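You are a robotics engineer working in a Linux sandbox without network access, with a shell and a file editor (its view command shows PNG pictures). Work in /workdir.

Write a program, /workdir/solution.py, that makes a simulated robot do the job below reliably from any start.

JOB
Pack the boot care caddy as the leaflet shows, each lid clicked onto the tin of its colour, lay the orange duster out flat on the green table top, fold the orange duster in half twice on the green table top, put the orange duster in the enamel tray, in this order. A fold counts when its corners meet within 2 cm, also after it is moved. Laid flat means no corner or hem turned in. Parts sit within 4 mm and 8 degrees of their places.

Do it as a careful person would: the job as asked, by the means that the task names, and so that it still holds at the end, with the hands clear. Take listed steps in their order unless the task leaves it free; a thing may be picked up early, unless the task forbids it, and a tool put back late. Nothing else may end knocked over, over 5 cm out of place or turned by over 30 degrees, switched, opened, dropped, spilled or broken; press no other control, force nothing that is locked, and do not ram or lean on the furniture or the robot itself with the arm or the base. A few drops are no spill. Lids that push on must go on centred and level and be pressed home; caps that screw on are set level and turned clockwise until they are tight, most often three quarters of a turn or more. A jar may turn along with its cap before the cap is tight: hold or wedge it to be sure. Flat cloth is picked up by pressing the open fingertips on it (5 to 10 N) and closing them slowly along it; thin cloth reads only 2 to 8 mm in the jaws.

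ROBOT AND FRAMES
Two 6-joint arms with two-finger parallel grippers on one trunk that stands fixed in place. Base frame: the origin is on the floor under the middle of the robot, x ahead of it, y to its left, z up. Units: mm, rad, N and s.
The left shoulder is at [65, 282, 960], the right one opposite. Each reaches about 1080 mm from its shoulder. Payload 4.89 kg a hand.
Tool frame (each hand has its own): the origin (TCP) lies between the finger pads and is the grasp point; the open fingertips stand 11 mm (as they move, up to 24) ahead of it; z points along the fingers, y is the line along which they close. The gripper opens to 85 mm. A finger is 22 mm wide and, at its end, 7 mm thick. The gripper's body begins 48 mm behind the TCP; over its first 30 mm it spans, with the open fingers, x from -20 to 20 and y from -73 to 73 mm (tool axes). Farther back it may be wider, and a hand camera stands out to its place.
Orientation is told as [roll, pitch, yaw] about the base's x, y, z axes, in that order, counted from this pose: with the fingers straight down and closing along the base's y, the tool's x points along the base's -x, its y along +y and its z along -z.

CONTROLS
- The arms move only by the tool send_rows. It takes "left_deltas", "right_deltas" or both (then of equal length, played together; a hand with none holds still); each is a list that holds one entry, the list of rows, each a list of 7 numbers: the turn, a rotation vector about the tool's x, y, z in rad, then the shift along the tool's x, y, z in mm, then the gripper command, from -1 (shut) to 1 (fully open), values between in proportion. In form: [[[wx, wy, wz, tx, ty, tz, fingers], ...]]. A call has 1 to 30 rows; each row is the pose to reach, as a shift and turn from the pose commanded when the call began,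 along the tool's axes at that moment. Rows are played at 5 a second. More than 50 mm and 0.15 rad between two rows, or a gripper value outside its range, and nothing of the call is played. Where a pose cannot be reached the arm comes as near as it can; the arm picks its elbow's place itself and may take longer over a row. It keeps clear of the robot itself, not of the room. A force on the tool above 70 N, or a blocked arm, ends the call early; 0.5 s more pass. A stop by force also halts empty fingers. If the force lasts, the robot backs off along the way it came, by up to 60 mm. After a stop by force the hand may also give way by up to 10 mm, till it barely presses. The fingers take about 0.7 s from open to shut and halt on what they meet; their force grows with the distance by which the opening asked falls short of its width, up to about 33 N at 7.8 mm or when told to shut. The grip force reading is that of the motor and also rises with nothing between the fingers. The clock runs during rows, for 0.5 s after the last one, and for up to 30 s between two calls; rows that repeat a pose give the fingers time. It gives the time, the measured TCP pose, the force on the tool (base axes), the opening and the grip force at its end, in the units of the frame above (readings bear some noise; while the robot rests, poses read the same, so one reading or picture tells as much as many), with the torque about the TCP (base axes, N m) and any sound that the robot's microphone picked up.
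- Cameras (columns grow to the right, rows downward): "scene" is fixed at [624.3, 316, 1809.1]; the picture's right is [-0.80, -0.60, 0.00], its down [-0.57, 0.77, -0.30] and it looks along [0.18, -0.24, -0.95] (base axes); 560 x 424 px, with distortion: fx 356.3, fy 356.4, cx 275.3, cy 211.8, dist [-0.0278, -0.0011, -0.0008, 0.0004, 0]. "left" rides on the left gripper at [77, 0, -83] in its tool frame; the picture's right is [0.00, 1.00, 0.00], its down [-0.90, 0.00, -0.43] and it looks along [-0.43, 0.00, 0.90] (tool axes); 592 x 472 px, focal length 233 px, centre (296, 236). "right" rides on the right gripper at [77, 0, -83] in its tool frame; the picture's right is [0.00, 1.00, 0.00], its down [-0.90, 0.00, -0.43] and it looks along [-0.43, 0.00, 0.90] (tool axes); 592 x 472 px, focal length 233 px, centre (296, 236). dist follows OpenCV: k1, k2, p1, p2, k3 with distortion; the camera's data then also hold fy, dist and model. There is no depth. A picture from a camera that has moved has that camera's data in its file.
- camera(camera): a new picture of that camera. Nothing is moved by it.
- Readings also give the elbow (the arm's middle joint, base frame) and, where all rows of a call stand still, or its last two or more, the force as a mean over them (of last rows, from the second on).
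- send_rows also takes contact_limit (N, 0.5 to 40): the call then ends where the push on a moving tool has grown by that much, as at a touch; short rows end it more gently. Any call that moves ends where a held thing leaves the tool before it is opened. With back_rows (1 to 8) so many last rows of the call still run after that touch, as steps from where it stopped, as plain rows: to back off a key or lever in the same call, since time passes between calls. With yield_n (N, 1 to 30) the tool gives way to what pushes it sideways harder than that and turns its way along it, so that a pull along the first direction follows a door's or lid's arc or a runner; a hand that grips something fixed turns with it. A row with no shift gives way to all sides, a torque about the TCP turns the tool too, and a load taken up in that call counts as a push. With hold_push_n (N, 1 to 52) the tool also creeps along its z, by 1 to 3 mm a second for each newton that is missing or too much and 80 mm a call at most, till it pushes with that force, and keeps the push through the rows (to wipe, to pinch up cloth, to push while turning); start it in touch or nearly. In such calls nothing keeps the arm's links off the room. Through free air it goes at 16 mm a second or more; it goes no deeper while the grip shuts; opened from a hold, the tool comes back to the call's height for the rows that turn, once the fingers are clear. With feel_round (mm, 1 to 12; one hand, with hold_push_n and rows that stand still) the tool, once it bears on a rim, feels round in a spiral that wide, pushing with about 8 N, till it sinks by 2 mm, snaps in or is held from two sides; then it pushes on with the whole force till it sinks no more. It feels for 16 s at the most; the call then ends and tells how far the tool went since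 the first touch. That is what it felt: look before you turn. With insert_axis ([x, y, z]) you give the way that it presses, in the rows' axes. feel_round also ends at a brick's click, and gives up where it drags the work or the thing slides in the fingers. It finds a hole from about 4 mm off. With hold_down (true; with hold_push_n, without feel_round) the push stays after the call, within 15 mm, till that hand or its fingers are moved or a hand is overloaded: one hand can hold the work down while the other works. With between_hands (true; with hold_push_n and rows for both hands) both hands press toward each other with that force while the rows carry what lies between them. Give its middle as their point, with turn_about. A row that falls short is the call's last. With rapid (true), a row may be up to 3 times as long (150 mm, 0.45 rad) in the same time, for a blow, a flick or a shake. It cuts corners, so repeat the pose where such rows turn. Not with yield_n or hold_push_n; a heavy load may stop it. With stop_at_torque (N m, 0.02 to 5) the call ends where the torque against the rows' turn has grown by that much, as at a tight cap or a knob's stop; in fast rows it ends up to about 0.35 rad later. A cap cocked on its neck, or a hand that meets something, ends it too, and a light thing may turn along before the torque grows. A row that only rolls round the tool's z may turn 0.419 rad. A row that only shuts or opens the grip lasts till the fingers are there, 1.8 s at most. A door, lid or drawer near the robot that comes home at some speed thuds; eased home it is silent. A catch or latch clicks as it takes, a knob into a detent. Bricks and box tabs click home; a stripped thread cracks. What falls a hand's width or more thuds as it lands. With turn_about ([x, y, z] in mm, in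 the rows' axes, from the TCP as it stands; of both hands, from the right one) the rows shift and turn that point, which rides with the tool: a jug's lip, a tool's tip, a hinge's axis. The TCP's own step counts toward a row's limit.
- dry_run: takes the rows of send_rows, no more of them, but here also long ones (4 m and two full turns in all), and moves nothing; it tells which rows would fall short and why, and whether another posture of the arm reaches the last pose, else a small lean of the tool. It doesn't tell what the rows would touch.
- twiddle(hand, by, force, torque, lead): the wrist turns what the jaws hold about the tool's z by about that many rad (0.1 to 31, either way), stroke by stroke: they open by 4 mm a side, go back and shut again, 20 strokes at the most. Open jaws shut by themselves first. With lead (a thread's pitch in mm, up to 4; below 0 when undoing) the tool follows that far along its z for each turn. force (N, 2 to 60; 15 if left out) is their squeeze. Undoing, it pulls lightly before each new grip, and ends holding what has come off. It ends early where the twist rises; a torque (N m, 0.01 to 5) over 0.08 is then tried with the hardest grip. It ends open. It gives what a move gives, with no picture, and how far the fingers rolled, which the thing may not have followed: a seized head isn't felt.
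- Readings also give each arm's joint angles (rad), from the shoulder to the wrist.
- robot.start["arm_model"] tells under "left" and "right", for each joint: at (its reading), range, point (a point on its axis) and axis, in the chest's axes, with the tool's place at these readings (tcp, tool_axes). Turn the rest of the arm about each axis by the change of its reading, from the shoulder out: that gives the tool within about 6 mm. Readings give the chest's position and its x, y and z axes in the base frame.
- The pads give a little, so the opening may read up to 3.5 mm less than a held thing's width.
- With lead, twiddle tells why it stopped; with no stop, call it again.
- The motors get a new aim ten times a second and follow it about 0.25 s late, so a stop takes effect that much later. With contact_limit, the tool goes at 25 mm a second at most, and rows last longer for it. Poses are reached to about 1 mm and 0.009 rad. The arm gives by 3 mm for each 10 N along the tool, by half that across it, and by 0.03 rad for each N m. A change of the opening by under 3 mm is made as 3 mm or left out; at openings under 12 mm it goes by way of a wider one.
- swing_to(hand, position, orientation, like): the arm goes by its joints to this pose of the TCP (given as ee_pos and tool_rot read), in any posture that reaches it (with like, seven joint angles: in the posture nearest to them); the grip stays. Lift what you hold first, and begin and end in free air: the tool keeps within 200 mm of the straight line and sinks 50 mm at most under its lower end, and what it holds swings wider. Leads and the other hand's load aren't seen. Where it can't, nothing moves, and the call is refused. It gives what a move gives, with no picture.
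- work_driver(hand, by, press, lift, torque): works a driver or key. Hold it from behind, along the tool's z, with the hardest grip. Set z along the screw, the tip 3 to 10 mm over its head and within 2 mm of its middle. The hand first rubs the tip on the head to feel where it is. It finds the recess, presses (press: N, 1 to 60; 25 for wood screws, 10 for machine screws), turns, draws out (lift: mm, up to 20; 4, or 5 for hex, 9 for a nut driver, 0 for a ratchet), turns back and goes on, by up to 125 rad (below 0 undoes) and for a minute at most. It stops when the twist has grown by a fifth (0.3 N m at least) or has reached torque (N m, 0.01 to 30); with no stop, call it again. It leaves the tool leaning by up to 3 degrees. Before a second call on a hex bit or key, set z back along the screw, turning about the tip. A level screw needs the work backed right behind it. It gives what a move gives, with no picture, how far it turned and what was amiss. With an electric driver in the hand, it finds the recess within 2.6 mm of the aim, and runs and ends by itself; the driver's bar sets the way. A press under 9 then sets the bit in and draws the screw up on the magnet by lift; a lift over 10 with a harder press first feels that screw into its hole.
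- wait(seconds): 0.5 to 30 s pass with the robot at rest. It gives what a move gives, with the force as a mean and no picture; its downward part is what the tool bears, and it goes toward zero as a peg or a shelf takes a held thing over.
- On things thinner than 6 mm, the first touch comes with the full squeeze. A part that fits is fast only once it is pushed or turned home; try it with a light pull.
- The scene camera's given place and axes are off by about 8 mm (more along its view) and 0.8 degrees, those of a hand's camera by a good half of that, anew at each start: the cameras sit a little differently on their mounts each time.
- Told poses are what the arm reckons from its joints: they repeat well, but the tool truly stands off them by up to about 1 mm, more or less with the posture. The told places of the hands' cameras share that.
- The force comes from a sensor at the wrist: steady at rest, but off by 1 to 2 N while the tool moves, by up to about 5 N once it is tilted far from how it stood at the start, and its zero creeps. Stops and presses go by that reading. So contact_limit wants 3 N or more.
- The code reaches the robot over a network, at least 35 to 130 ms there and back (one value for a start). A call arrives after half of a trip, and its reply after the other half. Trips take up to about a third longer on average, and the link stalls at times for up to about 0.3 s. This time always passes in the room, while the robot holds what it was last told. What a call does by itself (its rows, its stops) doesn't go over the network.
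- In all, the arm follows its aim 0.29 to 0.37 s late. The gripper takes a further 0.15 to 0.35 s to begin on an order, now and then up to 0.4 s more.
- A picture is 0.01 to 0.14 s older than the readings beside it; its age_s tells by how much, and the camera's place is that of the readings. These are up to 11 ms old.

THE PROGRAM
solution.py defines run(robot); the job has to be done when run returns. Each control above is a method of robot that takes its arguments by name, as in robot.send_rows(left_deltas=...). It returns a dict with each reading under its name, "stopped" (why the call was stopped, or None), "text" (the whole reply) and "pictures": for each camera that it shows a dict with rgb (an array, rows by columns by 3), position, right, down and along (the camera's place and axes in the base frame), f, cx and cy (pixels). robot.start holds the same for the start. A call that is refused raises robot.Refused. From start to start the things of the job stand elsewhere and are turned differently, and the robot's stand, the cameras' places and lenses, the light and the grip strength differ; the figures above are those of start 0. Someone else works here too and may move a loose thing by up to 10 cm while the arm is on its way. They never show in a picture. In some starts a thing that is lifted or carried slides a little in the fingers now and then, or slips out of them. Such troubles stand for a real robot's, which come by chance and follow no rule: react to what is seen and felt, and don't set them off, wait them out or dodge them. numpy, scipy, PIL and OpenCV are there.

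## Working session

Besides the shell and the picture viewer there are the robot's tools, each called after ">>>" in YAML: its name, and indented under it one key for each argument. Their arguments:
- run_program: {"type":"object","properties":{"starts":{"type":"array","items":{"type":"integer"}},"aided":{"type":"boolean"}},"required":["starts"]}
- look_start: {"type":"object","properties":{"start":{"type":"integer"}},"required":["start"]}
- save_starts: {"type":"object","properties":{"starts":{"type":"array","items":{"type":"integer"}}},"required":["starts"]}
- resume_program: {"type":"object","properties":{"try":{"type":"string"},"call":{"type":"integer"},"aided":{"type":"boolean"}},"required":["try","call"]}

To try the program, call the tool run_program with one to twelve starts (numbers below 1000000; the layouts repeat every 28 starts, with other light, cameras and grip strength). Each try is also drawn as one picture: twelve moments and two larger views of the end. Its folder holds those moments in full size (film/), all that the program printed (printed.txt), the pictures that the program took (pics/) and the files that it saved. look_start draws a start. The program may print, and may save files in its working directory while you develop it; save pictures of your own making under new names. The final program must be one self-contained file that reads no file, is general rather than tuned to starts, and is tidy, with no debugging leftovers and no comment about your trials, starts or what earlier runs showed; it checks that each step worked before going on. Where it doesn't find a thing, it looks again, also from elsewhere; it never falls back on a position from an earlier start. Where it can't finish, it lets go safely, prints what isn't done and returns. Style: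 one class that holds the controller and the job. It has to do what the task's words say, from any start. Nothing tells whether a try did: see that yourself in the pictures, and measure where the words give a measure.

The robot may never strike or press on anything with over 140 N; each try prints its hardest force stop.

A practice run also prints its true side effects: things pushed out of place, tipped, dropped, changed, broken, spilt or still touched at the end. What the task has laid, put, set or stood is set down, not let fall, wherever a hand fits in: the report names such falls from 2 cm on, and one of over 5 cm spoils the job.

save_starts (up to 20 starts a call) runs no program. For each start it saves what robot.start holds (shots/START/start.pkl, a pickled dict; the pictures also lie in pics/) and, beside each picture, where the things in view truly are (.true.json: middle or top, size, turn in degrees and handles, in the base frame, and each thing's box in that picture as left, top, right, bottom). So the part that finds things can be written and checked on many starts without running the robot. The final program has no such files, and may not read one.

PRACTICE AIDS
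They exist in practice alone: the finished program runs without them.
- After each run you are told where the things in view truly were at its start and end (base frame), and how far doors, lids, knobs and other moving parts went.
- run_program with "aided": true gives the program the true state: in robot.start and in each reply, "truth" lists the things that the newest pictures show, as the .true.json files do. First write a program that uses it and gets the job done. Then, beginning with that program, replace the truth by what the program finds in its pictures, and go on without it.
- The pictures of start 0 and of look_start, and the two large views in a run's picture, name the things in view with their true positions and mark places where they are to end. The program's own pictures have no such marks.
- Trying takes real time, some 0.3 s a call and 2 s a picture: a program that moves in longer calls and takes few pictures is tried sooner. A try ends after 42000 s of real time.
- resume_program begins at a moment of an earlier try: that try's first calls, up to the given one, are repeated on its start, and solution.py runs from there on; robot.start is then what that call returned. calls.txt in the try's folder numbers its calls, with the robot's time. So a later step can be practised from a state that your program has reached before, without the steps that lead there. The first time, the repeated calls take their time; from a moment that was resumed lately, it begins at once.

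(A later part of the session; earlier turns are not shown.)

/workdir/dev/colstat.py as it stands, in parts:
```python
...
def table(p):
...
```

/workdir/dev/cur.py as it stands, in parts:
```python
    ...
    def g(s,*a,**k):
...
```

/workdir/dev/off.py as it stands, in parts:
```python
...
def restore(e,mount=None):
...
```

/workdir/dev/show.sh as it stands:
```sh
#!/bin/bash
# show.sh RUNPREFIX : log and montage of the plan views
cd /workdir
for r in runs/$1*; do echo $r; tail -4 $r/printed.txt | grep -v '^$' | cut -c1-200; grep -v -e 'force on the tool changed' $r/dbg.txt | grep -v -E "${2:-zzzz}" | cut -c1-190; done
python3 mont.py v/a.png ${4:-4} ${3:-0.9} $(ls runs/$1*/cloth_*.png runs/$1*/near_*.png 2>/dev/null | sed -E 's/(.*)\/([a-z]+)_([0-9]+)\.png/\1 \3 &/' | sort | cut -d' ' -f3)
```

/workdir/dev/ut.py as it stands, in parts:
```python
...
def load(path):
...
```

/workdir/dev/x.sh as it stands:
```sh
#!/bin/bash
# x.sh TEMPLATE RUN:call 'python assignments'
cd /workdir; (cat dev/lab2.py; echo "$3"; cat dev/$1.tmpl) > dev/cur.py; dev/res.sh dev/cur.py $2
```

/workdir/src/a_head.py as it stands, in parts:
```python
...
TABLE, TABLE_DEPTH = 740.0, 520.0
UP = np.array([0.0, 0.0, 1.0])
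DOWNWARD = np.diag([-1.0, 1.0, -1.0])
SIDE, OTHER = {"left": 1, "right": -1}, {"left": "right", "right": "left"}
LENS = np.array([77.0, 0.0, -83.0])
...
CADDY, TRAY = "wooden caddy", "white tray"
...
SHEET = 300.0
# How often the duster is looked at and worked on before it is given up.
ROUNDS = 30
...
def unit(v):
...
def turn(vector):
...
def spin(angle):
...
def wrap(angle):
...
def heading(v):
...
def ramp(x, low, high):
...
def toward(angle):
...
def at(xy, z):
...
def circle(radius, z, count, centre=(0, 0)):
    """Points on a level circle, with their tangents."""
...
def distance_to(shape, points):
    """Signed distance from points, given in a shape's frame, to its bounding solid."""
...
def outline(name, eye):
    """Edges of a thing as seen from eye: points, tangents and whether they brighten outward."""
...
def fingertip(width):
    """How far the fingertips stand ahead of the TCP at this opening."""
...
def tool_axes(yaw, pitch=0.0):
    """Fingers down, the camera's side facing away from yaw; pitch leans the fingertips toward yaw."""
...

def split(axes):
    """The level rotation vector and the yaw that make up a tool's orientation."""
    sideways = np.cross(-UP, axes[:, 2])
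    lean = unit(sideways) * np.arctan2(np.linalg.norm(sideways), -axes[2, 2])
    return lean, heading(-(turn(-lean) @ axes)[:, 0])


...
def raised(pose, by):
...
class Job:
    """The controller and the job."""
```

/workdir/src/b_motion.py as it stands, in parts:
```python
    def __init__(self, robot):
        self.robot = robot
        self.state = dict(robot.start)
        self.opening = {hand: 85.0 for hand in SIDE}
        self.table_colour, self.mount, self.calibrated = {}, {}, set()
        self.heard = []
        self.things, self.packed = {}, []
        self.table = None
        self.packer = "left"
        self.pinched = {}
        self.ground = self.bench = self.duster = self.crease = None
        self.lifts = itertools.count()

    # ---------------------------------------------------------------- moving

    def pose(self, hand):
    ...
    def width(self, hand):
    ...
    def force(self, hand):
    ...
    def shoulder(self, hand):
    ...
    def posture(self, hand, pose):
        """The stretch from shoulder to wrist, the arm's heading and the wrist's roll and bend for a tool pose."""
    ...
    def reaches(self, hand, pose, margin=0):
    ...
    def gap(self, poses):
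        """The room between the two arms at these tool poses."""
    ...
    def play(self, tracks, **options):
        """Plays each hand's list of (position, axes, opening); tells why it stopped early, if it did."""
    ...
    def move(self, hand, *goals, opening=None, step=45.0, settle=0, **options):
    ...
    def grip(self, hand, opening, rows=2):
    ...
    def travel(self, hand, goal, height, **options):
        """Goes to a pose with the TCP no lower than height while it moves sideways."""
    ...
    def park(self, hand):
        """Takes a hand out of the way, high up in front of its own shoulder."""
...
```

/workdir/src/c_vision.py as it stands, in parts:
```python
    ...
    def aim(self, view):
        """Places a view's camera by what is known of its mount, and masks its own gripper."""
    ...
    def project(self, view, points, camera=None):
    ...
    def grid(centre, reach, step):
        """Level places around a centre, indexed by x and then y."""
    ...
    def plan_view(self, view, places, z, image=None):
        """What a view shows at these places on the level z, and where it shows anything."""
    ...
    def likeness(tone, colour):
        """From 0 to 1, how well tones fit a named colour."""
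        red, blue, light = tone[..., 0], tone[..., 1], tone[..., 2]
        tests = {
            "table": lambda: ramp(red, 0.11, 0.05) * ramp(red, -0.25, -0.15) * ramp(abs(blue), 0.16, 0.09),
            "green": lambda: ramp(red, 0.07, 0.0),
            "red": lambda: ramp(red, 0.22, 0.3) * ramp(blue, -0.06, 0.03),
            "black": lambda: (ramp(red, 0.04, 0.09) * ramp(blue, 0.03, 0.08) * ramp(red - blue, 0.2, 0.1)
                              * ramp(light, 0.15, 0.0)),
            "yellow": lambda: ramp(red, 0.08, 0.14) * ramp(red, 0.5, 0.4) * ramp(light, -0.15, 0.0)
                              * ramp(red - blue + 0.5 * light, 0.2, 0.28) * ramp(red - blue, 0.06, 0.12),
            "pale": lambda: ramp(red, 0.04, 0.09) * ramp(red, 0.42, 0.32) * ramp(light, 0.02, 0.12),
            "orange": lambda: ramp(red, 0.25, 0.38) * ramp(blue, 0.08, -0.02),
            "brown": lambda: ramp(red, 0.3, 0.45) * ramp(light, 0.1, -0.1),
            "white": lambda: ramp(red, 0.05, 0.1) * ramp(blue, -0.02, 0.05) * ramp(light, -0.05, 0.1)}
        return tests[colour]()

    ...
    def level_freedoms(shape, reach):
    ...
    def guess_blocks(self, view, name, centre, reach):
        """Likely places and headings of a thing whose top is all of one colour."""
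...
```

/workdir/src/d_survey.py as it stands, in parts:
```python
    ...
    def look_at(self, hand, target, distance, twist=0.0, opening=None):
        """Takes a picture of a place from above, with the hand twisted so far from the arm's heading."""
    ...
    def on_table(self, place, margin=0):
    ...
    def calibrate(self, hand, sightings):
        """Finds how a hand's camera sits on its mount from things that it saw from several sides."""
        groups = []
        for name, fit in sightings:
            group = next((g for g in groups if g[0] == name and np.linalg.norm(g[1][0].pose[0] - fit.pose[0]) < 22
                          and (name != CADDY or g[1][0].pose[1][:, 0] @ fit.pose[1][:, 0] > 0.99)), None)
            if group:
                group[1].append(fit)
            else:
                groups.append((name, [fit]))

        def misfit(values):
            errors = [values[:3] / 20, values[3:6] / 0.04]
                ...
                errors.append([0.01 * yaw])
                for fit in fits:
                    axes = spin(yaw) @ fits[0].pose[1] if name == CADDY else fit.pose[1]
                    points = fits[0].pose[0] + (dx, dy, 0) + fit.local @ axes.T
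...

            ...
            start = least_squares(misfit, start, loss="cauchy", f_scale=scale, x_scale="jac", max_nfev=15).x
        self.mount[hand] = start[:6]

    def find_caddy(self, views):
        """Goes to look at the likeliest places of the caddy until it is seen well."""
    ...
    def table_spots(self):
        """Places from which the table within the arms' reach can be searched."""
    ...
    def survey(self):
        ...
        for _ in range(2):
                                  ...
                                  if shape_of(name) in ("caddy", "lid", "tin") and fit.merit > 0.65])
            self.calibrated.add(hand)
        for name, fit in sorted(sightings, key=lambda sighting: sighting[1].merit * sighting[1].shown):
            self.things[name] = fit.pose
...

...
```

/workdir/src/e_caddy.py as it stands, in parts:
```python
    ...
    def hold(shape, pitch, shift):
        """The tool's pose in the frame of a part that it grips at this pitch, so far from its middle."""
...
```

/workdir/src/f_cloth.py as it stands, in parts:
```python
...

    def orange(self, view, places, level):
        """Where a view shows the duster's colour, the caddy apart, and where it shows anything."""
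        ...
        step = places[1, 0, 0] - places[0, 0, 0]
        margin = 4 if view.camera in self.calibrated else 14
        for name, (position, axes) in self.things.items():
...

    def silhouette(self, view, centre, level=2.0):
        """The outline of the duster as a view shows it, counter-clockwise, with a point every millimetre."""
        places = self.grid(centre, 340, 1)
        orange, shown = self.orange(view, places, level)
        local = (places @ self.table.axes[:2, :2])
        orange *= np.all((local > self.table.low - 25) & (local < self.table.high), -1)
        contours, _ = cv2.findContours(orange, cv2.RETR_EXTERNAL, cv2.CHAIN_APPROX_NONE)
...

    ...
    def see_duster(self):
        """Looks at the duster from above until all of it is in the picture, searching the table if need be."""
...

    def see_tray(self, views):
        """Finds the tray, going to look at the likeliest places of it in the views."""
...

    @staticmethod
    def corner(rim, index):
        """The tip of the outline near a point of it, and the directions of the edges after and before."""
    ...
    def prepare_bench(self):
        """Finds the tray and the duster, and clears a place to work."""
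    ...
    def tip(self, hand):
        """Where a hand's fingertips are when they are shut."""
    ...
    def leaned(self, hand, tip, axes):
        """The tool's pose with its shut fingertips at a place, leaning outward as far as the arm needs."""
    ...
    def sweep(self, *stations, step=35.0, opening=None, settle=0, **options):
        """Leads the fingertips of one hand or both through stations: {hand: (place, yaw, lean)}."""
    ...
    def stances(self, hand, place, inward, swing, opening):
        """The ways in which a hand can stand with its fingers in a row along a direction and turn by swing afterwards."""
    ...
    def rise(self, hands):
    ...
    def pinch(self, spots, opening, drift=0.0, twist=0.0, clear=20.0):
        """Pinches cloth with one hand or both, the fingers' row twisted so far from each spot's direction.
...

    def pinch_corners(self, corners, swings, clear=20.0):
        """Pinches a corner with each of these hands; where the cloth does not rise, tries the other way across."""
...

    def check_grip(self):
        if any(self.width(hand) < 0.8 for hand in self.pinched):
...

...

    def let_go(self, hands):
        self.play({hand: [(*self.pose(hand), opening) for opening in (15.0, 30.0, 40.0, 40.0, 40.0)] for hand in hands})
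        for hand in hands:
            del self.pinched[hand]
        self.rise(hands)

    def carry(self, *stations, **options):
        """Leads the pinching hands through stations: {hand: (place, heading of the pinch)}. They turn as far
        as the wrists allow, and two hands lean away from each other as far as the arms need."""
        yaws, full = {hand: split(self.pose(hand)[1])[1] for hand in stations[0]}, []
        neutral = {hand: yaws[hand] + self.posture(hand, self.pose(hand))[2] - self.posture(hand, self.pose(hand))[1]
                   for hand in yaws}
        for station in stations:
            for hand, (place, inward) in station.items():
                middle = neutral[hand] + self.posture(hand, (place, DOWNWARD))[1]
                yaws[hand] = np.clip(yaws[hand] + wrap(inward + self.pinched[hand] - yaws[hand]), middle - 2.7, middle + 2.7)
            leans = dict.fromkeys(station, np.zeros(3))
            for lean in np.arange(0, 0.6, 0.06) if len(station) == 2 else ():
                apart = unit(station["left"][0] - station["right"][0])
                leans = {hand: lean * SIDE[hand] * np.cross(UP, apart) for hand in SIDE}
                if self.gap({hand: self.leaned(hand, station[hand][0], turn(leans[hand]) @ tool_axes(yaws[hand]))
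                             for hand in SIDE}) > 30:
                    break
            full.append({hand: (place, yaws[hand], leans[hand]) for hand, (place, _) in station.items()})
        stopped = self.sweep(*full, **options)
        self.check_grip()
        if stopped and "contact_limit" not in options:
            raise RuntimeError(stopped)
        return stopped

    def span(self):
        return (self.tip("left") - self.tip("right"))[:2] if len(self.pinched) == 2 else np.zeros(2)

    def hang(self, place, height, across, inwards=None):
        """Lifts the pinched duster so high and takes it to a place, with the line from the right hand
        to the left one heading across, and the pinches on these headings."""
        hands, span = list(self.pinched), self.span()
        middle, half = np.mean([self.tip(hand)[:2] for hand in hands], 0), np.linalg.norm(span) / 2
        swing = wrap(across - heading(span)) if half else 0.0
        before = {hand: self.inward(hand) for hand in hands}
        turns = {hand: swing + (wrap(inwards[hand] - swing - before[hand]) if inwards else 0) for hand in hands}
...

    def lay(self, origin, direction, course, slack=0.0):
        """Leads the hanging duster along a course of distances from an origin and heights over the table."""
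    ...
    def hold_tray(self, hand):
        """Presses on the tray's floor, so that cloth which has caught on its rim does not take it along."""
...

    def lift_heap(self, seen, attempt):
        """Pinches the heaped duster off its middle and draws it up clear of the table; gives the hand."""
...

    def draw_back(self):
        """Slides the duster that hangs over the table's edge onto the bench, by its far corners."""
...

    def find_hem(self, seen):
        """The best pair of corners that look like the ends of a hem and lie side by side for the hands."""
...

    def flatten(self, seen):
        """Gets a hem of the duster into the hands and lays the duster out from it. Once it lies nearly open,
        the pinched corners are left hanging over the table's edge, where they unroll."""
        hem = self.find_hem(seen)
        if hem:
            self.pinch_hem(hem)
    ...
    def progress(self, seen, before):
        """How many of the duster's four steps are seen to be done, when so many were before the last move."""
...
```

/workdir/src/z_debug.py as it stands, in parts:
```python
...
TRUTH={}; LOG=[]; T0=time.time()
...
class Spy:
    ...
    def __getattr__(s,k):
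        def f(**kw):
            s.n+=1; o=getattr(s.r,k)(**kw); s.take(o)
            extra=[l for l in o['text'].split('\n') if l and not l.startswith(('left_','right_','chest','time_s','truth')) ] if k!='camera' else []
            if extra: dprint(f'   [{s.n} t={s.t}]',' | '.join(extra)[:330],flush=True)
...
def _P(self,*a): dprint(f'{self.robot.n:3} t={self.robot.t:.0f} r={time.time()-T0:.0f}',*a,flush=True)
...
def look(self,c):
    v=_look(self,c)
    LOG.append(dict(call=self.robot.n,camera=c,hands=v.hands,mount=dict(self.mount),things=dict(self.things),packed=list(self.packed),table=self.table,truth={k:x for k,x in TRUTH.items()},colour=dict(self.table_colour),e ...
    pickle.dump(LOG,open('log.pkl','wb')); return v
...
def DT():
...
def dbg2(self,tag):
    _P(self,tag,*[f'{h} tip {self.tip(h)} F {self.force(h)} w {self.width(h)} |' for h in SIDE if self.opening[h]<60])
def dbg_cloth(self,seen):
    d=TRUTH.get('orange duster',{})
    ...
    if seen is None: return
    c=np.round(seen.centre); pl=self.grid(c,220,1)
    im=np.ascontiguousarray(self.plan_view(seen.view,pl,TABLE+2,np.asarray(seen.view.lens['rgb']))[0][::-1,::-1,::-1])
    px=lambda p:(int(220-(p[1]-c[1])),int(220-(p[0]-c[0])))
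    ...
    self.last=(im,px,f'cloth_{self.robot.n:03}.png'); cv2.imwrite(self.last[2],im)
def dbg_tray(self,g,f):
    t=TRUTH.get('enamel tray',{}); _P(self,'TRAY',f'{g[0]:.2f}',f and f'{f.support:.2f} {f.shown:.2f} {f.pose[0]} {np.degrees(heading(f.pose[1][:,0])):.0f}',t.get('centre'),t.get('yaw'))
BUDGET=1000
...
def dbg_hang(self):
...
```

View /workdir/v/a.png

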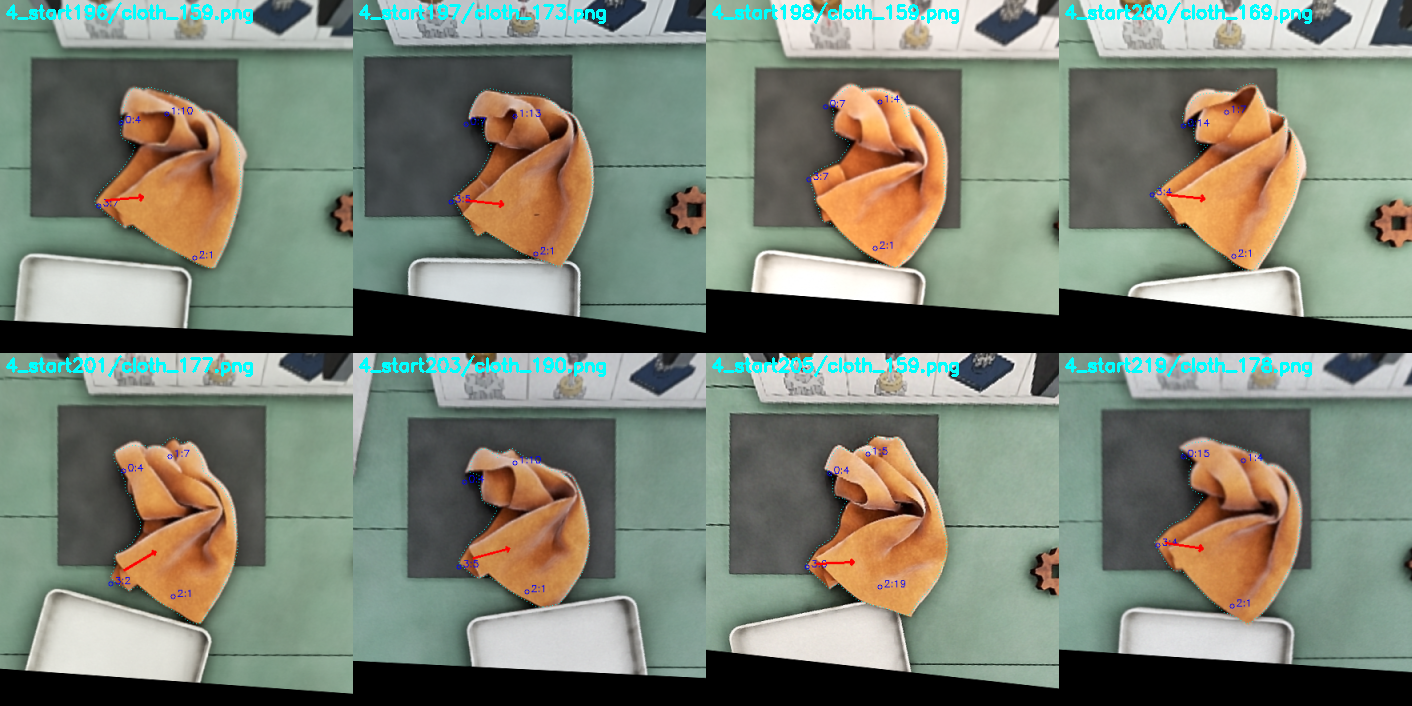

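```bash
cd /workdir && cp src/f_cloth.py dev/f_cloth_v2.txt && python3 - <<'E'
import re
p='/workdir/src/f_cloth.py'; s=open(p).read()
old=s[s.index('    def orange(self'):s.index('        margin = 4 if view.camera')]
new='''    def draped(self, places):
        """Where the points of a cloth spread out at these places are, once it droops past the table's edge."""
        beyond = np.maximum((self.bench.edge - places) @ self.bench.ahead, 0)
        out, down = (np.interp(beyond, DROOP[:, 0], DROOP[:, k]) for k in (1, 2))
        return places + (beyond - out)[..., None] * self.bench.ahead, TABLE + 2 - down

    def orange(self, view, places, level, drooping=False):
        """Where a view shows the duster's colour, the caddy apart, and where it shows anything."""
        tone, shown = self.plan_view(view, *(self.draped(places) if drooping else (places, TABLE + level)))
        orange = (shown & (self.likeness(tone, "orange") > 0.5)).astype(np.uint8)
        step = places[1, 0, 0] - places[0, 0, 0]
'''
s=s.replace(old,new)
s=s.replace('''    def silhouette(self, view, centre, level=2.0):''','''    def silhouette(self, view, centre, drooping=False):''')
s=s.replace('''        orange, shown = self.orange(view, places, level)
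        local = (places @ self.table.axes[:2, :2])
        orange *= np.all((local > self.table.low - 25) & (local < self.table.high), -1)''','''        orange, shown = self.orange(view, places, 2.0, drooping)
        local = (places @ self.table.axes[:2, :2])
        orange *= np.all((local > self.table.low - (25, 300 if drooping else 25)) & (local < self.table.high), -1)''')
open(p,'w').write(s)
p='/workdir/src/a_head.py'; s=open(p).read()
s=s.replace('''# How often the duster''','''# For a length of cloth past the table's edge: how far out and how far down its end hangs.
DROOP = np.array([(0, 0, 0), (20, 20, 3), (40, 37, 12), (60, 44, 33), (140, 34, 136), (400, 25, 400)])
# How often the duster''')
open(p,'w').write(s)
E
cat > dev/t19.py <<'E'
exec(open('/workdir/dev/off.py').read())
ims=[]
import os
for run in ('047_start196',):
    L=pickle.load(open(f'/workdir/runs/{run}/log.pkl','rb'))
    fs=sorted(glob.glob(f'/workdir/runs/{run}/pics/*.png')); print([f.split('/')[-1] for f in fs][-8:],[e['call'] for e in L])
    for e,f in zip(L,fs[-len(L):]):
        e['file']=f
        if e['call'] not in (12,15): continue
        j,v=restore(e); j.bench=e['extra']['bench']; c=j.bench.edge.round()
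        pl=j.grid(c,220,1)
        im=np.ascontiguousarray(j.plan_view(v,*j.draped(pl),np.asarray(v.lens['rgb']))[0][::-1,::-1,::-1])
        px=lambda p:(int(220-(p[1]-c[1])),int(220-(p[0]-c[0])))
        seen=j.silhouette(v,c,True)
        for q in seen.rim[::4]: cv2.circle(im,px(q),0,(255,255,0),-1)
        k=j.corner(seen.rim,np.argmin(seen.rim@j.bench.ahead)); print(k,j.draped(k.tip),e['truth']['orange duster']['own_corners'],j.bench.edge)
        ims+=[im,cv2.resize(np.asarray(v.lens['rgb'])[::-1,::-1,::-1],(553,441))]
cv2.imwrite('/workdir/v/a.png',np.vstack([np.hstack(ims[:2]),np.hstack(ims[2:])]))
E
python3 dev/t19.py
```

```text
['255_left.png', '258_left.png', '261_left.png', '263_left.png', '265_left.png', '267_left.png', '269_left.png', '271_left.png'] [2, 12, 15, 17, 19, 21, 23, 25, 27]
namespace(tip=array([368. , 108.8]), index=np.int64(0), blunt=np.float64(71.71951478093334), angle=np.float64(6.273875847017395), inward=array([-0.99, -0.14])) (array([560.91, 108.8 ]), np.float64(520.7049988361802)) [[559.0, 127.0, 602.0], [595.0, 104.0, 644.0], [784.0, 127.0, 741.0], [602.0, 90.0, 741.0]] [592.  52.]
namespace(tip=array([550.57, 110.67]), index=np.int64(0), blunt=np.float64(0.9748968788516852), angle=np.float64(1.3967209346027556), inward=array([ 0.95, -0.3 ])) (array([554.5 , 110.67]), np.float64(728.4980364029508)) [[555.0, 109.0, 731.0], [588.0, 84.0, 742.0], [886.0, 82.0, 741.0], [705.0, 51.0, 741.0]] [592.  52.]
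```

View /workdir/v/a.png

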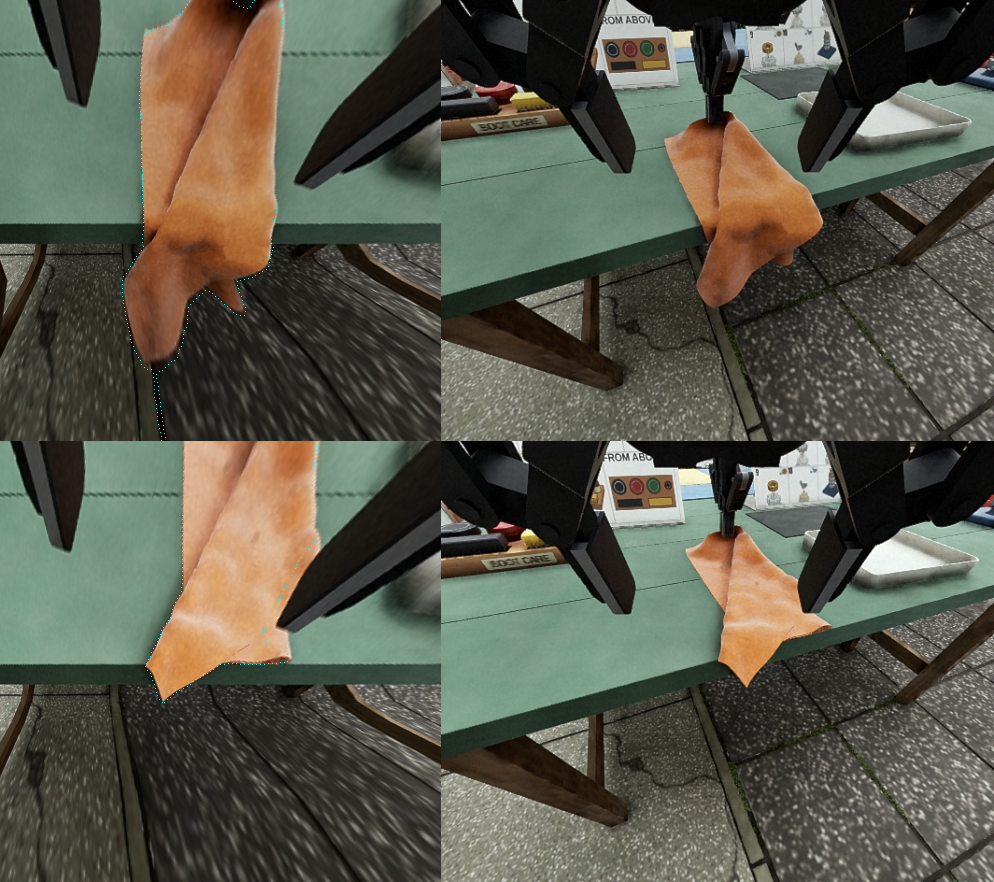

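```bash
cd /workdir && cat > dev/t20.py <<'E'
exec(open('/workdir/dev/off.py').read())
run='047_start196'
L=pickle.load(open(f'/workdir/runs/{run}/log.pkl','rb'))
fs=sorted(glob.glob(f'/workdir/runs/{run}/pics/*.png'))
for e,f in zip(L,fs[-len(L):]):
    e['file']=f
    if e['call']!=12: continue
    j,v=restore(e); T=v.tone[::-1,::-1]
    for n,(x,y) in dict(top=(760,170),shade=(715,290),shade2=(750,265),tip2=(787,255),crack=(722,340),leg=(520,320),leg2=(592,310),leg3=(940,235),floor=(850,380),floor2=(650,400)).items():
        print(n,T[int(y*472/441),int((x-441)*592/553)])
    o=(j.likeness(T,'orange')>.5)
    print(np.percentile(T[o][:,2],[1,5,10,20,30,40,50,70,90]))
E
python3 dev/t20.py
```

```text
top [ 0.66 -0.34 -0.19]
shade [ 0.72 -0.22 -0.6 ]
shade2 [ 0.72 -0.25 -0.5 ]
tip2 [ 0.81 -0.35 -0.89]
crack [ 0.29 -0.09 -0.74]
leg [ 0.6  -0.43 -1.76]
leg2 [ 0.77 -0.37 -2.16]
leg3 [ 0.46 -0.15 -1.1 ]
floor [ 0.25  0.07 -0.64]
floor2 [ 0.24  0.01 -0.4 ]
[-2.33 -1.92 -1.75 -1.54 -1.28 -1.04 -0.8  -0.36 -0.05]
```

```bash
cd /workdir && python3 - <<'E'
p='/workdir/src/c_vision.py'; s=open(p).read()
s=s.replace('''            "brown": lambda''','''            "cloth": lambda: ramp(red + 0.28 * np.minimum(light, 0), 0.25, 0.38) * ramp(blue, 0.08, -0.02),
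            "brown": lambda''')
s=s.replace("and (name != CADDY or g[1]","and (name not in (CADDY, TRAY) or g[1]")
s=s.replace("if name == CADDY else fit.pose[1]","if name in (CADDY, TRAY) else fit.pose[1]")
s=s.replace('''        self.mount[hand] = start[:6]
''','''        self.mount[hand] = start[:6]
        self.calibrated.add(hand)
''')
open(p,'w').write(s)
p='/workdir/src/d_survey.py'; s=open(p).read()
s=s.replace("            self.calibrated.add(hand)\n","")
open(p,'w').write(s)

p='/workdir/src/f_cloth.py'; s=open(p).read()
s=s.replace('self.likeness(tone, "orange") > 0.5','self.likeness(tone, "cloth") > 0.5')
def swap(a,b,new):
    global s
    i=s.index('    def '+a+'('); k=s.index(b,i+10)
    s=s[:i]+new+s[k:]
swap('see_tray','    @staticmethod\n    def corner(','''    def see_edge(self, hand, place):
        """Looks at a place on the table's edge from the front; gives the duster's outline as if none of it drooped."""
        ahead = heading(self.bench.ahead)
        axes = tool_axes(ahead + np.clip(wrap(heading(place - self.shoulder(hand)[:2]) - ahead), -0.35, 0.35), 0.3)
        self.travel(hand, (at(place, TABLE) - axes @ (230 * np.array([-0.36, 0, 0.93]) + LENS), axes), TABLE + 100,
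                    opening=85, settle=2)
        seen = self.silhouette(self.look(hand), place, drooping=True)
        self.dbg_cloth(seen, True)  #DBG
        if seen is None:
            raise RuntimeError("the duster is not to be seen at the table's edge")
        return seen

    def fit_tray(self, view, pose):
        """Fits the tray to a view, allowing for a camera that sits higher or lower than it is told."""
        fit = self.fit(view, TRAY, pose, self.level_freedoms("tray", 10), slight=[(0, 0, 25, 0, 0, 0)])
        self.dbg_tray(fit)  #DBG
        if fit and fit.support > 0.6 and fit.shown > 0.7 and abs(fit.pose[0][2] - TABLE) < 20:
            fit.pose = at(fit.pose[0], TABLE), fit.pose[1]
            return fit

    def see_tray(self, views):
        """Finds the tray, going to look at the likeliest places of it in the views.
        A camera that sees it for the first time is calibrated on it."""
        guesses = [guess for view in views for guess in self.guess_blocks(view, TRAY, (700, 0), 700)
                   if self.on_table(guess[1], -60)]
        places = [self.things[TRAY][0]] if TRAY in self.things else []
        places += [guess[1] for guess in sorted(guesses, key=lambda guess: -guess[0])[:3]]
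        for place in places + self.table_spots()[::2]:
            for _ in range(2):
                hand = "left" if place[1] > 0 else "right"
                self.park(OTHER[hand])
                view = self.look_at(hand, place, 340, opening=85)
                guesses = [guess for guess in self.guess_blocks(view, TRAY, place, 330) if self.on_table(guess[1], -60)]
                if not guesses:
                    break
                score, place, yaw = guesses[0]
                fits = [self.fit_tray(view, (place, spin(yaw + quarter))) for quarter in (0, np.pi / 2)]
                fit = min(filter(None, fits), key=lambda fit: fit.error, default=None)
                if score > 0.5 and fit:
                    if hand not in self.calibrated:
                        fits = [fit] + [self.fit_tray(self.look_at(hand, place, 280, twist), fit.pose) for twist in (-1.3, 1.3)]
                        self.calibrate(hand, [(TRAY, fit) for fit in fits if fit])
                        self.aim(view)
                        fit = self.fit_tray(view, fit.pose) or fit
                    self.things[TRAY] = fit.pose
                    return view
        raise RuntimeError("the tray is not to be seen")

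''')
swap('let_go','    def span(','''    def let_go(self, hands):
        """Opens the fingers and takes them off the cloth: back from a nipped corner, up from a pinch."""
        nipping = [hand for hand in hands if hand in self.nipped]
        self.play({hand: [(*self.pose(hand), share * (60.0 if hand in nipping else 40.0)) for share in (0.4, 0.75, 1, 1, 1)]
                   for hand in hands})
        for hand in hands:
            del self.pinched[hand]
            self.nipped.discard(hand)
        if nipping:
            self.play({hand: [(self.pose(hand)[0] - back * self.pose(hand)[1][:, 2], self.pose(hand)[1], 60.0)
                              for back in (15, 35, 60)] for hand in nipping})
        self.rise(hands)

    def carry(self, *stations, **options):
        """Leads the holding hands through stations: {hand: (place, heading of the grip, perhaps a lean)}. They turn as far
        as the wrists allow. A hand that nips points at the cloth; others lean apart as far as the arms need."""
        yaws, full = {hand: split(self.pose(hand)[1])[1] for hand in stations[0]}, []
        neutral = {}
        for hand, yaw in yaws.items():
            _, bearing, roll, _ = self.posture(hand, (self.tip(hand), tool_axes(yaw)))
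            neutral[hand] = yaw + roll - bearing
        for station in stations:
            given = {}
            for hand, (place, inward, *lean) in station.items():
                middle = neutral[hand] + self.posture(hand, (place, DOWNWARD))[1]
                yaws[hand] = np.clip(yaws[hand] + wrap(inward + self.pinched[hand] - yaws[hand]), middle - 2.7, middle + 2.7)
                if lean or hand in self.nipped:
                    given[hand] = lean[0] if lean else pointing(inward, 0.8)
            leans = {**dict.fromkeys(station, np.zeros(3)), **given}
            for lean in np.arange(0, 0.6, 0.06) if len(station) == 2 else ():
                apart = heading(station["left"][0] - station["right"][0])
                leans = {**{hand: pointing(apart, -side * lean) for hand, side in SIDE.items()}, **given}
                if self.gap({hand: self.leaned(hand, station[hand][0], turn(leans[hand]) @ tool_axes(yaws[hand]))
                             for hand in SIDE}) > 30:
                    break
            full.append({hand: (station[hand][0], yaws[hand], leans[hand]) for hand in station})
        stopped = self.sweep(*full, **options)
        self.check_grip()
        if stopped and "contact_limit" not in options:
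            raise RuntimeError(stopped)
        return stopped

''')
swap('trail','    # ------------','')
swap('lift_heap','    def draw_back(','''    def handholds(self, hand, seen):
        """Places to pinch the heaped duster, each a third of the way along a straight stretch of its outline."""
        bends = cv2.approxPolyDP(seen.rim.astype(np.float32), 9, True)[:, 0].astype(float)
        holds = []
        for a, b in zip(bends, np.roll(bends, -1, 0)):
            along, length = unit(b - a), np.linalg.norm(b - a)
            for place in (a + along * length / 3, b - along * length / 3) if length > 90 else ():
                place = place + 24 * np.array([-along[1], along[0]])
                holds.append((np.linalg.norm(place - self.bench.centre) - length, place, along))
        holds = [hold[1:] for hold in sorted(holds, key=lambda hold: hold[0])] + [(seen.centre, self.bench.aside)]
        return [hold for hold in holds if self.stances(hand, *hold, 0.0, 44) and (hold[0] - self.bench.edge) @ self.bench.ahead > 30]

    def lift_heap(self, seen, attempt):
        """Pinches the heaped duster and draws it up clear of the table; gives the hand."""
        hand = min(SIDE, key=lambda hand: np.linalg.norm(seen.centre - self.shoulder(hand)[:2]))
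        self.park(OTHER[hand])
        holds = self.handholds(hand, seen)
        if not holds:
            raise RuntimeError("the hands cannot get at the duster")
        place, along = holds[attempt % len(holds)]
        tray, axes = self.things[TRAY]
        caught = (distance_to("tray", (np.c_[seen.rim, 0 * seen.rim[:, 0] + TABLE + 9] - tray) @ axes).min() < 15
                  and np.linalg.norm(tray - self.shoulder(OTHER[hand])) < 1110)
        if caught:
            self.sweep({hand: (at(place, TABLE + 160), 0.0, np.zeros(3))}, step=45)
            self.hold_tray(OTHER[hand])
        if not self.pinch({hand: (place, along, 0.0)}, 44, clear=45):
            raise RuntimeError("the duster was not caught")
        place = self.tip(hand)
        self.carry({hand: (at(place, TABLE + 170), self.inward(hand))}, step=18)
        self.carry({hand: (at(place, TABLE + 400), self.inward(hand))})
        if caught:
            self.move(OTHER[hand], raised(self.pose(OTHER[hand]), 60))
        self.park(OTHER[hand])
        return hand

    def edge_stance(self, hand, place, inward):
        """The heading nearest to inward and the flattest lean with which a hand can come at a place on the table's edge."""
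        ahead = heading(self.bench.ahead)
        wish = np.clip(wrap(inward - ahead), -0.8, 0.8)
        ways = sorted(itertools.product(np.arange(-0.8, 0.81, 0.1), np.arange(0.85, 1.36, 0.05)),
                      key=lambda way: 2 * abs(way[0] - wish) - way[1])
        for angle, lean in ways:
            axes = turn(pointing(ahead + angle, lean)) @ tool_axes(ahead + angle + SIDE[hand] * np.pi / 2)
            if all(self.reaches(hand, (at(place - back * toward(ahead + angle), TABLE) - fingertip(0) * axes[:, 2], axes), 8)
                   for back in (0, 55)):
                return ahead + angle, pointing(ahead + angle, lean)
        raise RuntimeError("the hand cannot get at the table's edge")

    def nip(self, hand, corner):
        """Takes a corner that juts out over the table's edge by its faces; tells whether it is in the fingers."""
        inward, lean = self.edge_stance(hand, corner.tip, heading(corner.inward))
        way, jut = toward(inward), (self.bench.edge - corner.tip) @ self.bench.ahead
        depth = min(NIP, (jut - 4 - 11 * abs(way @ self.bench.aside)) / (way @ self.bench.ahead))
        place, stance = at(corner.tip + depth * way, TABLE), (inward + SIDE[hand] * np.pi / 2, lean)
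        self.P('nip', hand, corner.tip, 'jut', round(jut), 'depth', round(depth), 'in', np.degrees([heading(corner.inward), inward, corner.angle]), 'blunt', round(corner.blunt), 'lean', np.linalg.norm(lean))  #DBG
        self.sweep({hand: (place - at(55 * way, -40), *stance)}, {hand: (place - at(45 * way, 0), *stance)},
                   step=45, opening=70, settle=1)
        self.sweep({hand: (place, *stance)}, contact_limit=8)
        self.grip(hand, 0, 4)
        self.dbg2('nipped')  #DBG
        self.dbg_raw(hand)  #DBG
        self.pinched[hand] = SIDE[hand] * np.pi / 2
        self.nipped.add(hand)
        if self.width(hand) < 0.8:
            self.let_go([hand])
        return hand in self.pinched

    def nip_tail(self, hand, place):
        """The other hand draws the duster in until only its last corner juts out over the table's edge; this one nips that."""
        holder, ahead = OTHER[hand], self.bench.ahead
        for _ in range(6):
            rim = self.see_edge(hand, place).rim
            corner = self.corner(rim, np.argmin(rim @ ahead))
            jut = (self.bench.edge - corner.tip) @ ahead
            place = corner.tip + jut * ahead
            self.P('tail', corner.tip, round(jut))  #DBG
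            if jut < 24:
                break
            if jut > 50:
                way = unit(self.tip(holder)[:2] - place)
                way = unit(way + ahead * max(0.7 - way @ ahead, 0))
                self.carry({holder: (self.tip(holder) + at(way, 0) * 0.9 * (jut - 38), self.inward(holder))}, step=18, settle=1)
            elif self.nip(hand, corner):
                return self.carry({hand: (raised((self.tip(hand), None), 40)[0], self.inward(hand))}, step=20)
        raise RuntimeError("the duster's corner was not caught")

    def take_hem(self, seen, attempt):
        """Gets two neighbouring corners of the heaped duster into the hands. Hanging from a point, its lowest part
        is a corner; hanging from that corner and that point, its lowest part is the next corner."""
        first = self.lift_heap(seen, attempt)
        second, edge, ahead, aside = OTHER[first], self.bench.edge, self.bench.ahead, self.bench.aside
        side = np.sign((self.things[CADDY][0][:2] - edge) @ aside)
        place = edge + 60 * side * aside
        self.lay(place, toward(heading(ahead) - 0.35 * side), [(-45, 390), (-45, 130), (40, 70), (170, 30)])
        self.nip_tail(second, place)
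        place = edge + 45 * side * aside
        self.hang(place - 60 * ahead, 140, heading(aside), {second: heading(-SIDE[second] * aside)}, slack=15)
        self.dbg_hang()  #DBG
        self.lay(place, ahead, [(-60, 90), (30, 60), (135, 40)])
        self.let_go([first])
        self.nip_tail(first, place + 30 * SIDE[first] * aside)
        return second

    def stretch_hem(self, place, height, flipped):
        """Hangs the duster from two nipped corners and pulls the hem between them taut; gives how far apart the hands are."""
        ahead, aside = heading(self.bench.ahead), self.bench.aside

        def station(half, share=1.0):
            return {hand: (at(place + side * half * aside, TABLE + height),
                           ahead - side * np.pi * share * (hand in flipped), pointing(ahead, 0) + pointing(heading(aside), -side * 0.75))
                    for hand, side in SIDE.items()}

        half = min(np.linalg.norm(self.span()) / 2 - 15, 105)
        self.carry(station(half, 0.5), station(half), settle=2)
        self.carry(station(145), contact_limit=3.5)
        self.P('taut', flipped, np.linalg.norm(self.span()).round(1), [(self.force(h), 100 * np.array(self.state[h + '_moment'])) for h in SIDE])  #DBG
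        self.dbg_raw(*SIDE)  #DBG
        return np.linalg.norm(self.span())

    def spread(self, unsure):
        """Lays the duster out toward the robot from two nipped corners, which end past the table's edge.
        The hem may leave one hand's fingers on either side: that hand turns the way that makes the hem longer."""
        edge, ahead, aside = self.bench.edge, self.bench.ahead, self.bench.aside
        place, length = edge + 285 * ahead, SHEET - 20
        self.hang(place - 100 * ahead, length + 30, heading(aside),
                  {hand: heading(-side * aside) for hand, side in SIDE.items()}, slack=35)
        flipped, span = [], self.stretch_hem(place, length + 30, [])
        if self.stretch_hem(place, length + 30, [unsure]) > span:
            flipped = [unsure]
        else:
            self.stretch_hem(place, length + 30, [])
        half = np.linalg.norm(self.span()) / 2 - 5
        stations = [{}, {}, {}]
        for hand, side in SIDE.items():
            self.pinched[hand] -= side * np.pi * (hand in flipped)
            inward, lean = self.edge_stance(hand, edge + side * half * aside, heading(ahead - side * aside))
            for station, (along, height, share) in zip(stations, ((285, length + 8, 0), (190, length - 50, 0.25), (-12, 6, 1))):
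                station[hand] = (at(edge + along * ahead + side * half * aside, TABLE + height),
                                 heading(ahead) + share * (inward - heading(ahead)),
                                 share * lean + (1 - share) * pointing(heading(aside), -side * 0.75))
        self.carry(*stations, step=25, settle=1)
        self.dbg2('laid')  #DBG
        self.dbg_raw(*SIDE)  #DBG
        self.let_go(list(SIDE))
        self.duster = edge + 120 * ahead

''')
swap('hang','    def lay(','''    def hang(self, place, height, across, inwards, slack=0.0):
        """Lifts the duster so high and takes it to a place, with the line from the right hand to the left one
        heading across and shorter by the slack, and the grips on these headings."""
        hands, span = list(self.pinched), self.span()
        middle, half = np.mean([self.tip(hand)[:2] for hand in hands], 0), max(np.linalg.norm(span) - slack, 0) / 2
        swing = wrap(across - heading(span)) if half else 0.0
        before = {hand: self.inward(hand) for hand in hands}
        turns = {hand: swing + (wrap(inwards[hand] - swing - before[hand]) if hand in inwards else 0) for hand in hands}

        def station(share, level):
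            return {hand: (at(middle + share * (place - middle) + SIDE[hand] * half * toward(heading(span) + share * swing),
                              TABLE + level), before[hand] + share * turns[hand]) for hand in hands}

        self.carry(station(0, 100), step=20)
        self.carry(*[station(share, height) for share in np.linspace(0, 1, 5)], settle=2)

''')
swap('find_hem','    # ------------','''    def flatten(self, seen):
        self.spread(self.take_hem(seen, next(self.lifts)))
        self.draw_back()

''')
swap('pinch_corners','    def check_grip(','')
open(p,'w').write(s)

p='/workdir/src/a_head.py'; s=open(p).read()
s=s.replace('''# For a length''','''# How much of a corner the fingers take when they nip it by its faces.
NIP = 28.0
# For a length''')
s=s.replace('''def split(axes):''','''def pointing(direction, lean):
    """The rotation vector that leans downward fingers so far toward a heading."""
    return lean * np.cross(at(toward(direction), 0), UP)


def split(axes):''')
open(p,'w').write(s)
p='/workdir/src/b_motion.py'; s=open(p).read()
s=s.replace("self.pinched = {}","self.pinched, self.nipped = {}, set()")
open(p,'w').write(s)

p='/workdir/src/z_debug.py'; s=open(p).read()
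s=s.replace("def dbg_cloth(self,seen):","def dbg_cloth(self,seen,droop=False):")
s=s.replace("    c=np.round(seen.centre); pl=self.grid(c,220,1)\n","    c=np.round(seen.centre); c[0]-=40*droop; pl=self.grid(c,220,1)\n")
s=s.replace("self.plan_view(seen.view,pl,TABLE+2,np","self.plan_view(seen.view,*(self.draped(pl) if droop else (pl,TABLE+2)),np")
s=s.replace("""def dbg_tray(self,g,f):
    t=TRUTH.get('enamel tray',{}); _P(self,'TRAY',f'{g[0]:.2f}',f and f'{f.support:.2f}""","""def dbg_raw(self,*hands):
    if not RAW: return
    for h in hands:
        v=self.look(h); im=np.ascontiguousarray(np.asarray(v.lens['rgb'])[:,:,::-1]).copy()
        for k,q in enumerate(DT()): cv2.circle(im,tuple(self.project(v,q).round().astype(int).tolist()),3,(255,0,0),1)
        im=cv2.resize(im[110:470,116:476],(440,440),interpolation=cv2.INTER_CUBIC)[::-1,::-1].copy()
        cv2.imwrite(f'near_{self.robot.n:03}.png',cv2.putText(im,h,(3,432),0,.6,(0,255,255),1))
    self.dbg_cloth(None)
RAW=True; Job.dbg_raw=dbg_raw
def dbg_tray(self,f):
    t=TRUTH.get('enamel tray',{}); _P(self,'TRAY',f and f'{f.error:.2f} {f.support:.2f}""")
s=s.replace("pinched=dict(self.pinched))","pinched=dict(self.pinched),nipped=set(self.nipped))")
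s=s.replace("if l and not l.startswith(('left_','right_',","if l and 'joints allow' not in l and 'force on the tool changed' not in l and not l.startswith(('left_','right_',")
open(p,'w').write(s)
E
./build.sh; cat > dev/x22.tmpl <<'E'
HANG=True
def experiment(j):
    j.prepare_bench()
    j.P(j.mount)
    seen=j.see_duster()
    j.flatten(seen)
    j.progress(j.see_duster(),0)
E
dev/x.sh x22 008_start115:156 ''; grep -n "def table_spots" -A8 src/d_survey.py; ls runs/044_start196/; grep -n -m3 TRAY runs/044_start{196,200,203}/dbg.txt | cut -c1-90
```

```text
1908 solution.py
107:    def table_spots(self):
108-        """Places from which the table within the arms' reach can be searched."""
109-        spots = [at((x, y), TABLE) for y in range(-600, 700, 200) for x in range(350, 1000, 200)]
110-        return [spot for spot in spots if self.on_table(spot, 30)]
111-
112-    def survey(self):
113-        """Finds the table, the caddy and its parts, and calibrates the camera of the hand that packs."""
114-        views = [self.prepare(camera, picture) for camera, picture in self.state["pictures"].items()]
115-        self.map_table(views)
calls.txt
cloth_159.png
cloth_176.png
cloth_188.png
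cloth_203.png
cloth_205.png
cloth_229.png
cloth_239.png
cloth_247.png
cloth_255.png
cloth_263.png
cloth_271.png
cloth_279.png
cloth_287.png
cloth_295.png
cloth_303.png
cloth_311.png
cloth_319.png
cloth_327.png
cloth_335.png
cloth_343.png
cloth_351.png
cloth_359.png
cloth_367.png
cloth_375.png
cloth_383.png
cloth_391.png
cloth_399.png
cloth_407.png
cloth_415.png
cloth_423.png
cloth_431.png
cloth_439.png
cloth_447.png
cloth_455.png
dbg.txt
film
film.png
log.pkl
pics
printed.txt
solution.py
runs/044_start196/dbg.txt:74:151 t=244 r=466 TRAY 0.84 1.00 1.00 [ 729.6 -227.2  740. ] 84
runs/044_start200/dbg.txt:76:152 t=247 r=510 TRAY 0.85 1.00 1.00 [ 721.2 -379.5  740. ] 96
runs/044_start203/dbg.txt:82:173 t=294 r=645 TRAY 0.82 1.00 1.00 [ 750.5 -377.8  740. ] 99
```

>>> resume_program:
  try: "008_start115"
  call: 156
  aided: true

```text
start 115: the program ran to its end; ended at 345 s after 35 calls; force stops 0; side effects: bc cloth is still touched; picture: runs/050_start115/film.png
truly, at the start (base frame, mm): boot care caddy middle [936.0, 190.0, 753.0], turned 76.0 degrees; black polish tin middle [743.0, 296.0, 757.0], turned -90.0 degrees; red polish tin middle [744.0, 192.0, 757.0], turned -102.0 degrees; green polish tin middle [711.0, 374.0, 757.0], turned -86.0 degrees; black shoe brush middle [812.0, 224.0, 757.0], turned -83.0 degrees; yellow shoe brush middle [817.0, 342.0, 757.0], turned -87.0 degrees; leather oil bottle middle [828.0, -19.0, 777.0], turned 43.0 degrees; black tin lid middle [785.0, 71.0, 746.0], turned -173.0 degrees; red tin lid middle [631.0, 355.0, 746.0], turned 164.0 degrees; green tin lid middle [669.0, 270.0, 746.0], turned 100.0 degrees; orange duster middle [950.0, -360.0, 761.0], its own corners [[1054.0, -294.0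, 753.0], [1027.0, -343.0, 751.0], [846.0, -359.0, 741.0], [910.0, -263.0, 745.0]], 28% lying open; green table top top [850.0, -260.0, 740.0], turned -90.0 degrees; tray top [717.0, -239.0, 744.0], turned -96.0 degrees; enamel tray middle [717.0, -239.0, 752.0], turned -96.0 degrees; roller wing nut middle [790.0, -725.0, 883.0], turned -90.0 degrees; end collar middle [790.0, -725.0, 866.0], turned -90.0 degrees
truly, at the end (base frame, mm): boot care caddy middle [983.0, 196.0, 753.0], turned 90.0 degrees; black polish tin middle [961.0, 104.0, 769.0], turned -85.0 degrees; red polish tin middle [960.0, 173.0, 769.0], turned -83.0 degrees; black shoe brush middle [1017.0, 136.0, 769.0], turned 90.0 degrees; yellow shoe brush middle [1017.0, 259.0, 769.0], turned -90.0 degrees; leather oil bottle middle [960.0, 300.0, 789.0], turned 133.0 degrees; black tin lid middle [961.0, 104.0, 783.0], turned -155.0 degrees; red tin lid middle [960.0, 173.0, 783.0], turned -166.0 degrees; green tin lid middle [960.0, 240.0, 783.0], turned 142.0 degrees; orange duster middle [692.0, 62.0, 756.0], its own corners [[579.0, 115.0, 741.0], [640.0, 45.0, 741.0], [645.0, 98.0, 770.0], [722.0, 144.0, 749.0]], 27% lying open; green table top top [850.0, -260.0, 740.0], turned -90.0 degrees; tray top [717.0, -239.0, 744.0], turned -96.0 degrees; enamel tray middle [717.0, -239.0, 752.0], turned -96.0 degrees; leaflet middle [1167.0, 188.0, 873.0], turned -88.0 degrees
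Traceback (most recent call last):
  File "solution.py", line 1905, in run
    experiment(j)
    ~~~~~~~~~~^^^
  File "solution.py", line 1928, in experiment
    j.flatten(seen)
    ~~~~~~~~~^^^^^^
  File "solution.py", line 1630, in flatten
    self.spread(self.take_hem(seen, next(self.lifts)))
                ~~~~~~~~~~~~~^^^^^^^^^^^^^^^^^^^^^^^^
  File "solution.py", line 1566, in take_hem
    self.nip_tail(second, place)
    ~~~~~~~~~~~~~^^^^^^^^^^^^^^^
  File "solution.py", line 1556, in nip_tail
    raise RuntimeError("the duster's corner was not caught")
RuntimeError: the duster's corner was not caught
```

```bash
cd /workdir && dev/show.sh 050 'zzz' 0.8 4 | tail -n +5
```

```text
  3 t=265 r=15 TRAY 0.10 1.00 1.00 [ 717.4 -241.4  742.5] 84 [717.0, -239.0, 752.0] -96.0
  3 t=265 r=15 TRAY 0.39 0.78 1.00 [ 722.3 -235.   736.5] 174 [717.0, -239.0, 752.0] -96.0
  5 t=268 r=22 TRAY 0.15 1.00 1.00 [ 715.  -240.8  742. ] 84 [717.0, -239.0, 752.0] -96.0
  7 t=273 r=32 TRAY 0.12 1.00 1.00 [ 718.6 -238.6  741.8] 84 [717.0, -239.0, 752.0] -96.0
  7 t=273 r=33 TRAY 0.11 1.00 1.00 [ 716.2 -239.2  740.5] 84 [717.0, -239.0, 752.0] -96.0
 12 t=284 r=52 bench [592.  -0.] 172.48523859336353 -34.916407864998746
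 14 t=292 r=71 pushed
 17 t=296 r=78  caddy ('sup 0.84 shown 0.43', 'err [-1.1  0.3  0. ] yaw 0.1 tilt 0.0/0 @17')
 21 t=303 r=92 bench [592.  44.] 8.360579780509394 25.0
 21 t=303 r=92 {'left': array([-2.8, -2.6,  0.2, -0. , -0. , -0. ]), 'right': array([ 0.2, -1.5,  1.4,  0. ,  0. ,  0. ])}
 24 t=310 r=105 CLOTH area 26460 centre [ 941.4 -357.2] cut False open 0.28 top 806.0 [[1054, -294, 753], [1027, -343, 751], [846, -359, 741], [910, -263, 745]] @ 24
 24 t=310 r=105 stance {'right': (-27, 0)} 0
 28 t=318 r=128 pressed right tip [ 876.8 -338.   741.9] F [-1.3  1.   6. ] w 44.8 |
 29 t=326 r=200 pinched right tip [ 876.4 -338.1  743.2] F [-1.8  0.7  6.3] w 3.6 |
 33 t=342 r=301 laid right tip [752.7  45.3 770.2] F [-0.2  0.7  0.3] w 2.0 |
 35 t=344 r=321 CLOTH area 31207 centre [710.9  54.2] cut True open 0.27 top 787.0 [[579, 115, 741], [640, 45, 741], [645, 98, 770], [722, 144, 749]] @ 35
 35 t=344 r=321 tail [577.4 115. ] 15
```

View /workdir/v/a.png

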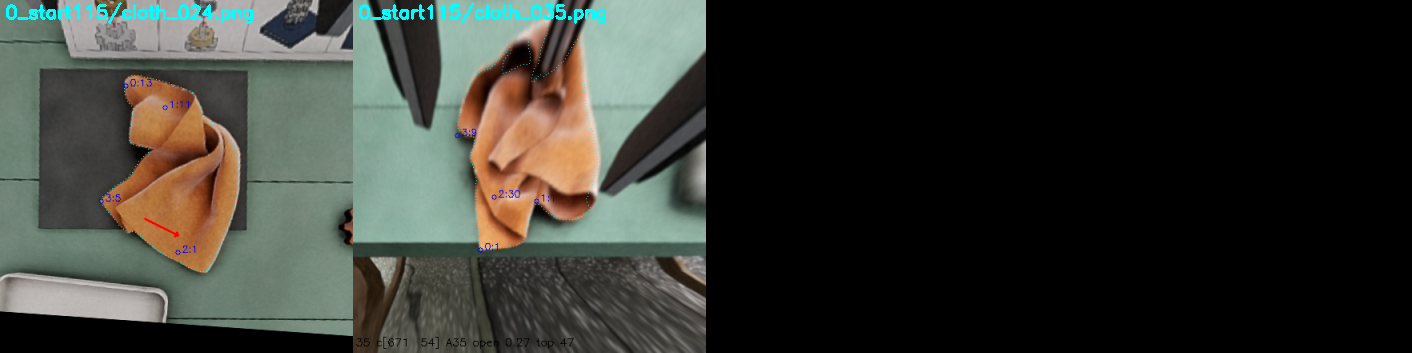

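```bash
cd /workdir && python3 mont.py v/a.png 4 0.8 $(for s in 196 197 200 201 203 205 215 219; do ls runs/044_start$s/cloth_*.png | sed -n 2,3p; done)
```

```text
(no output)
```

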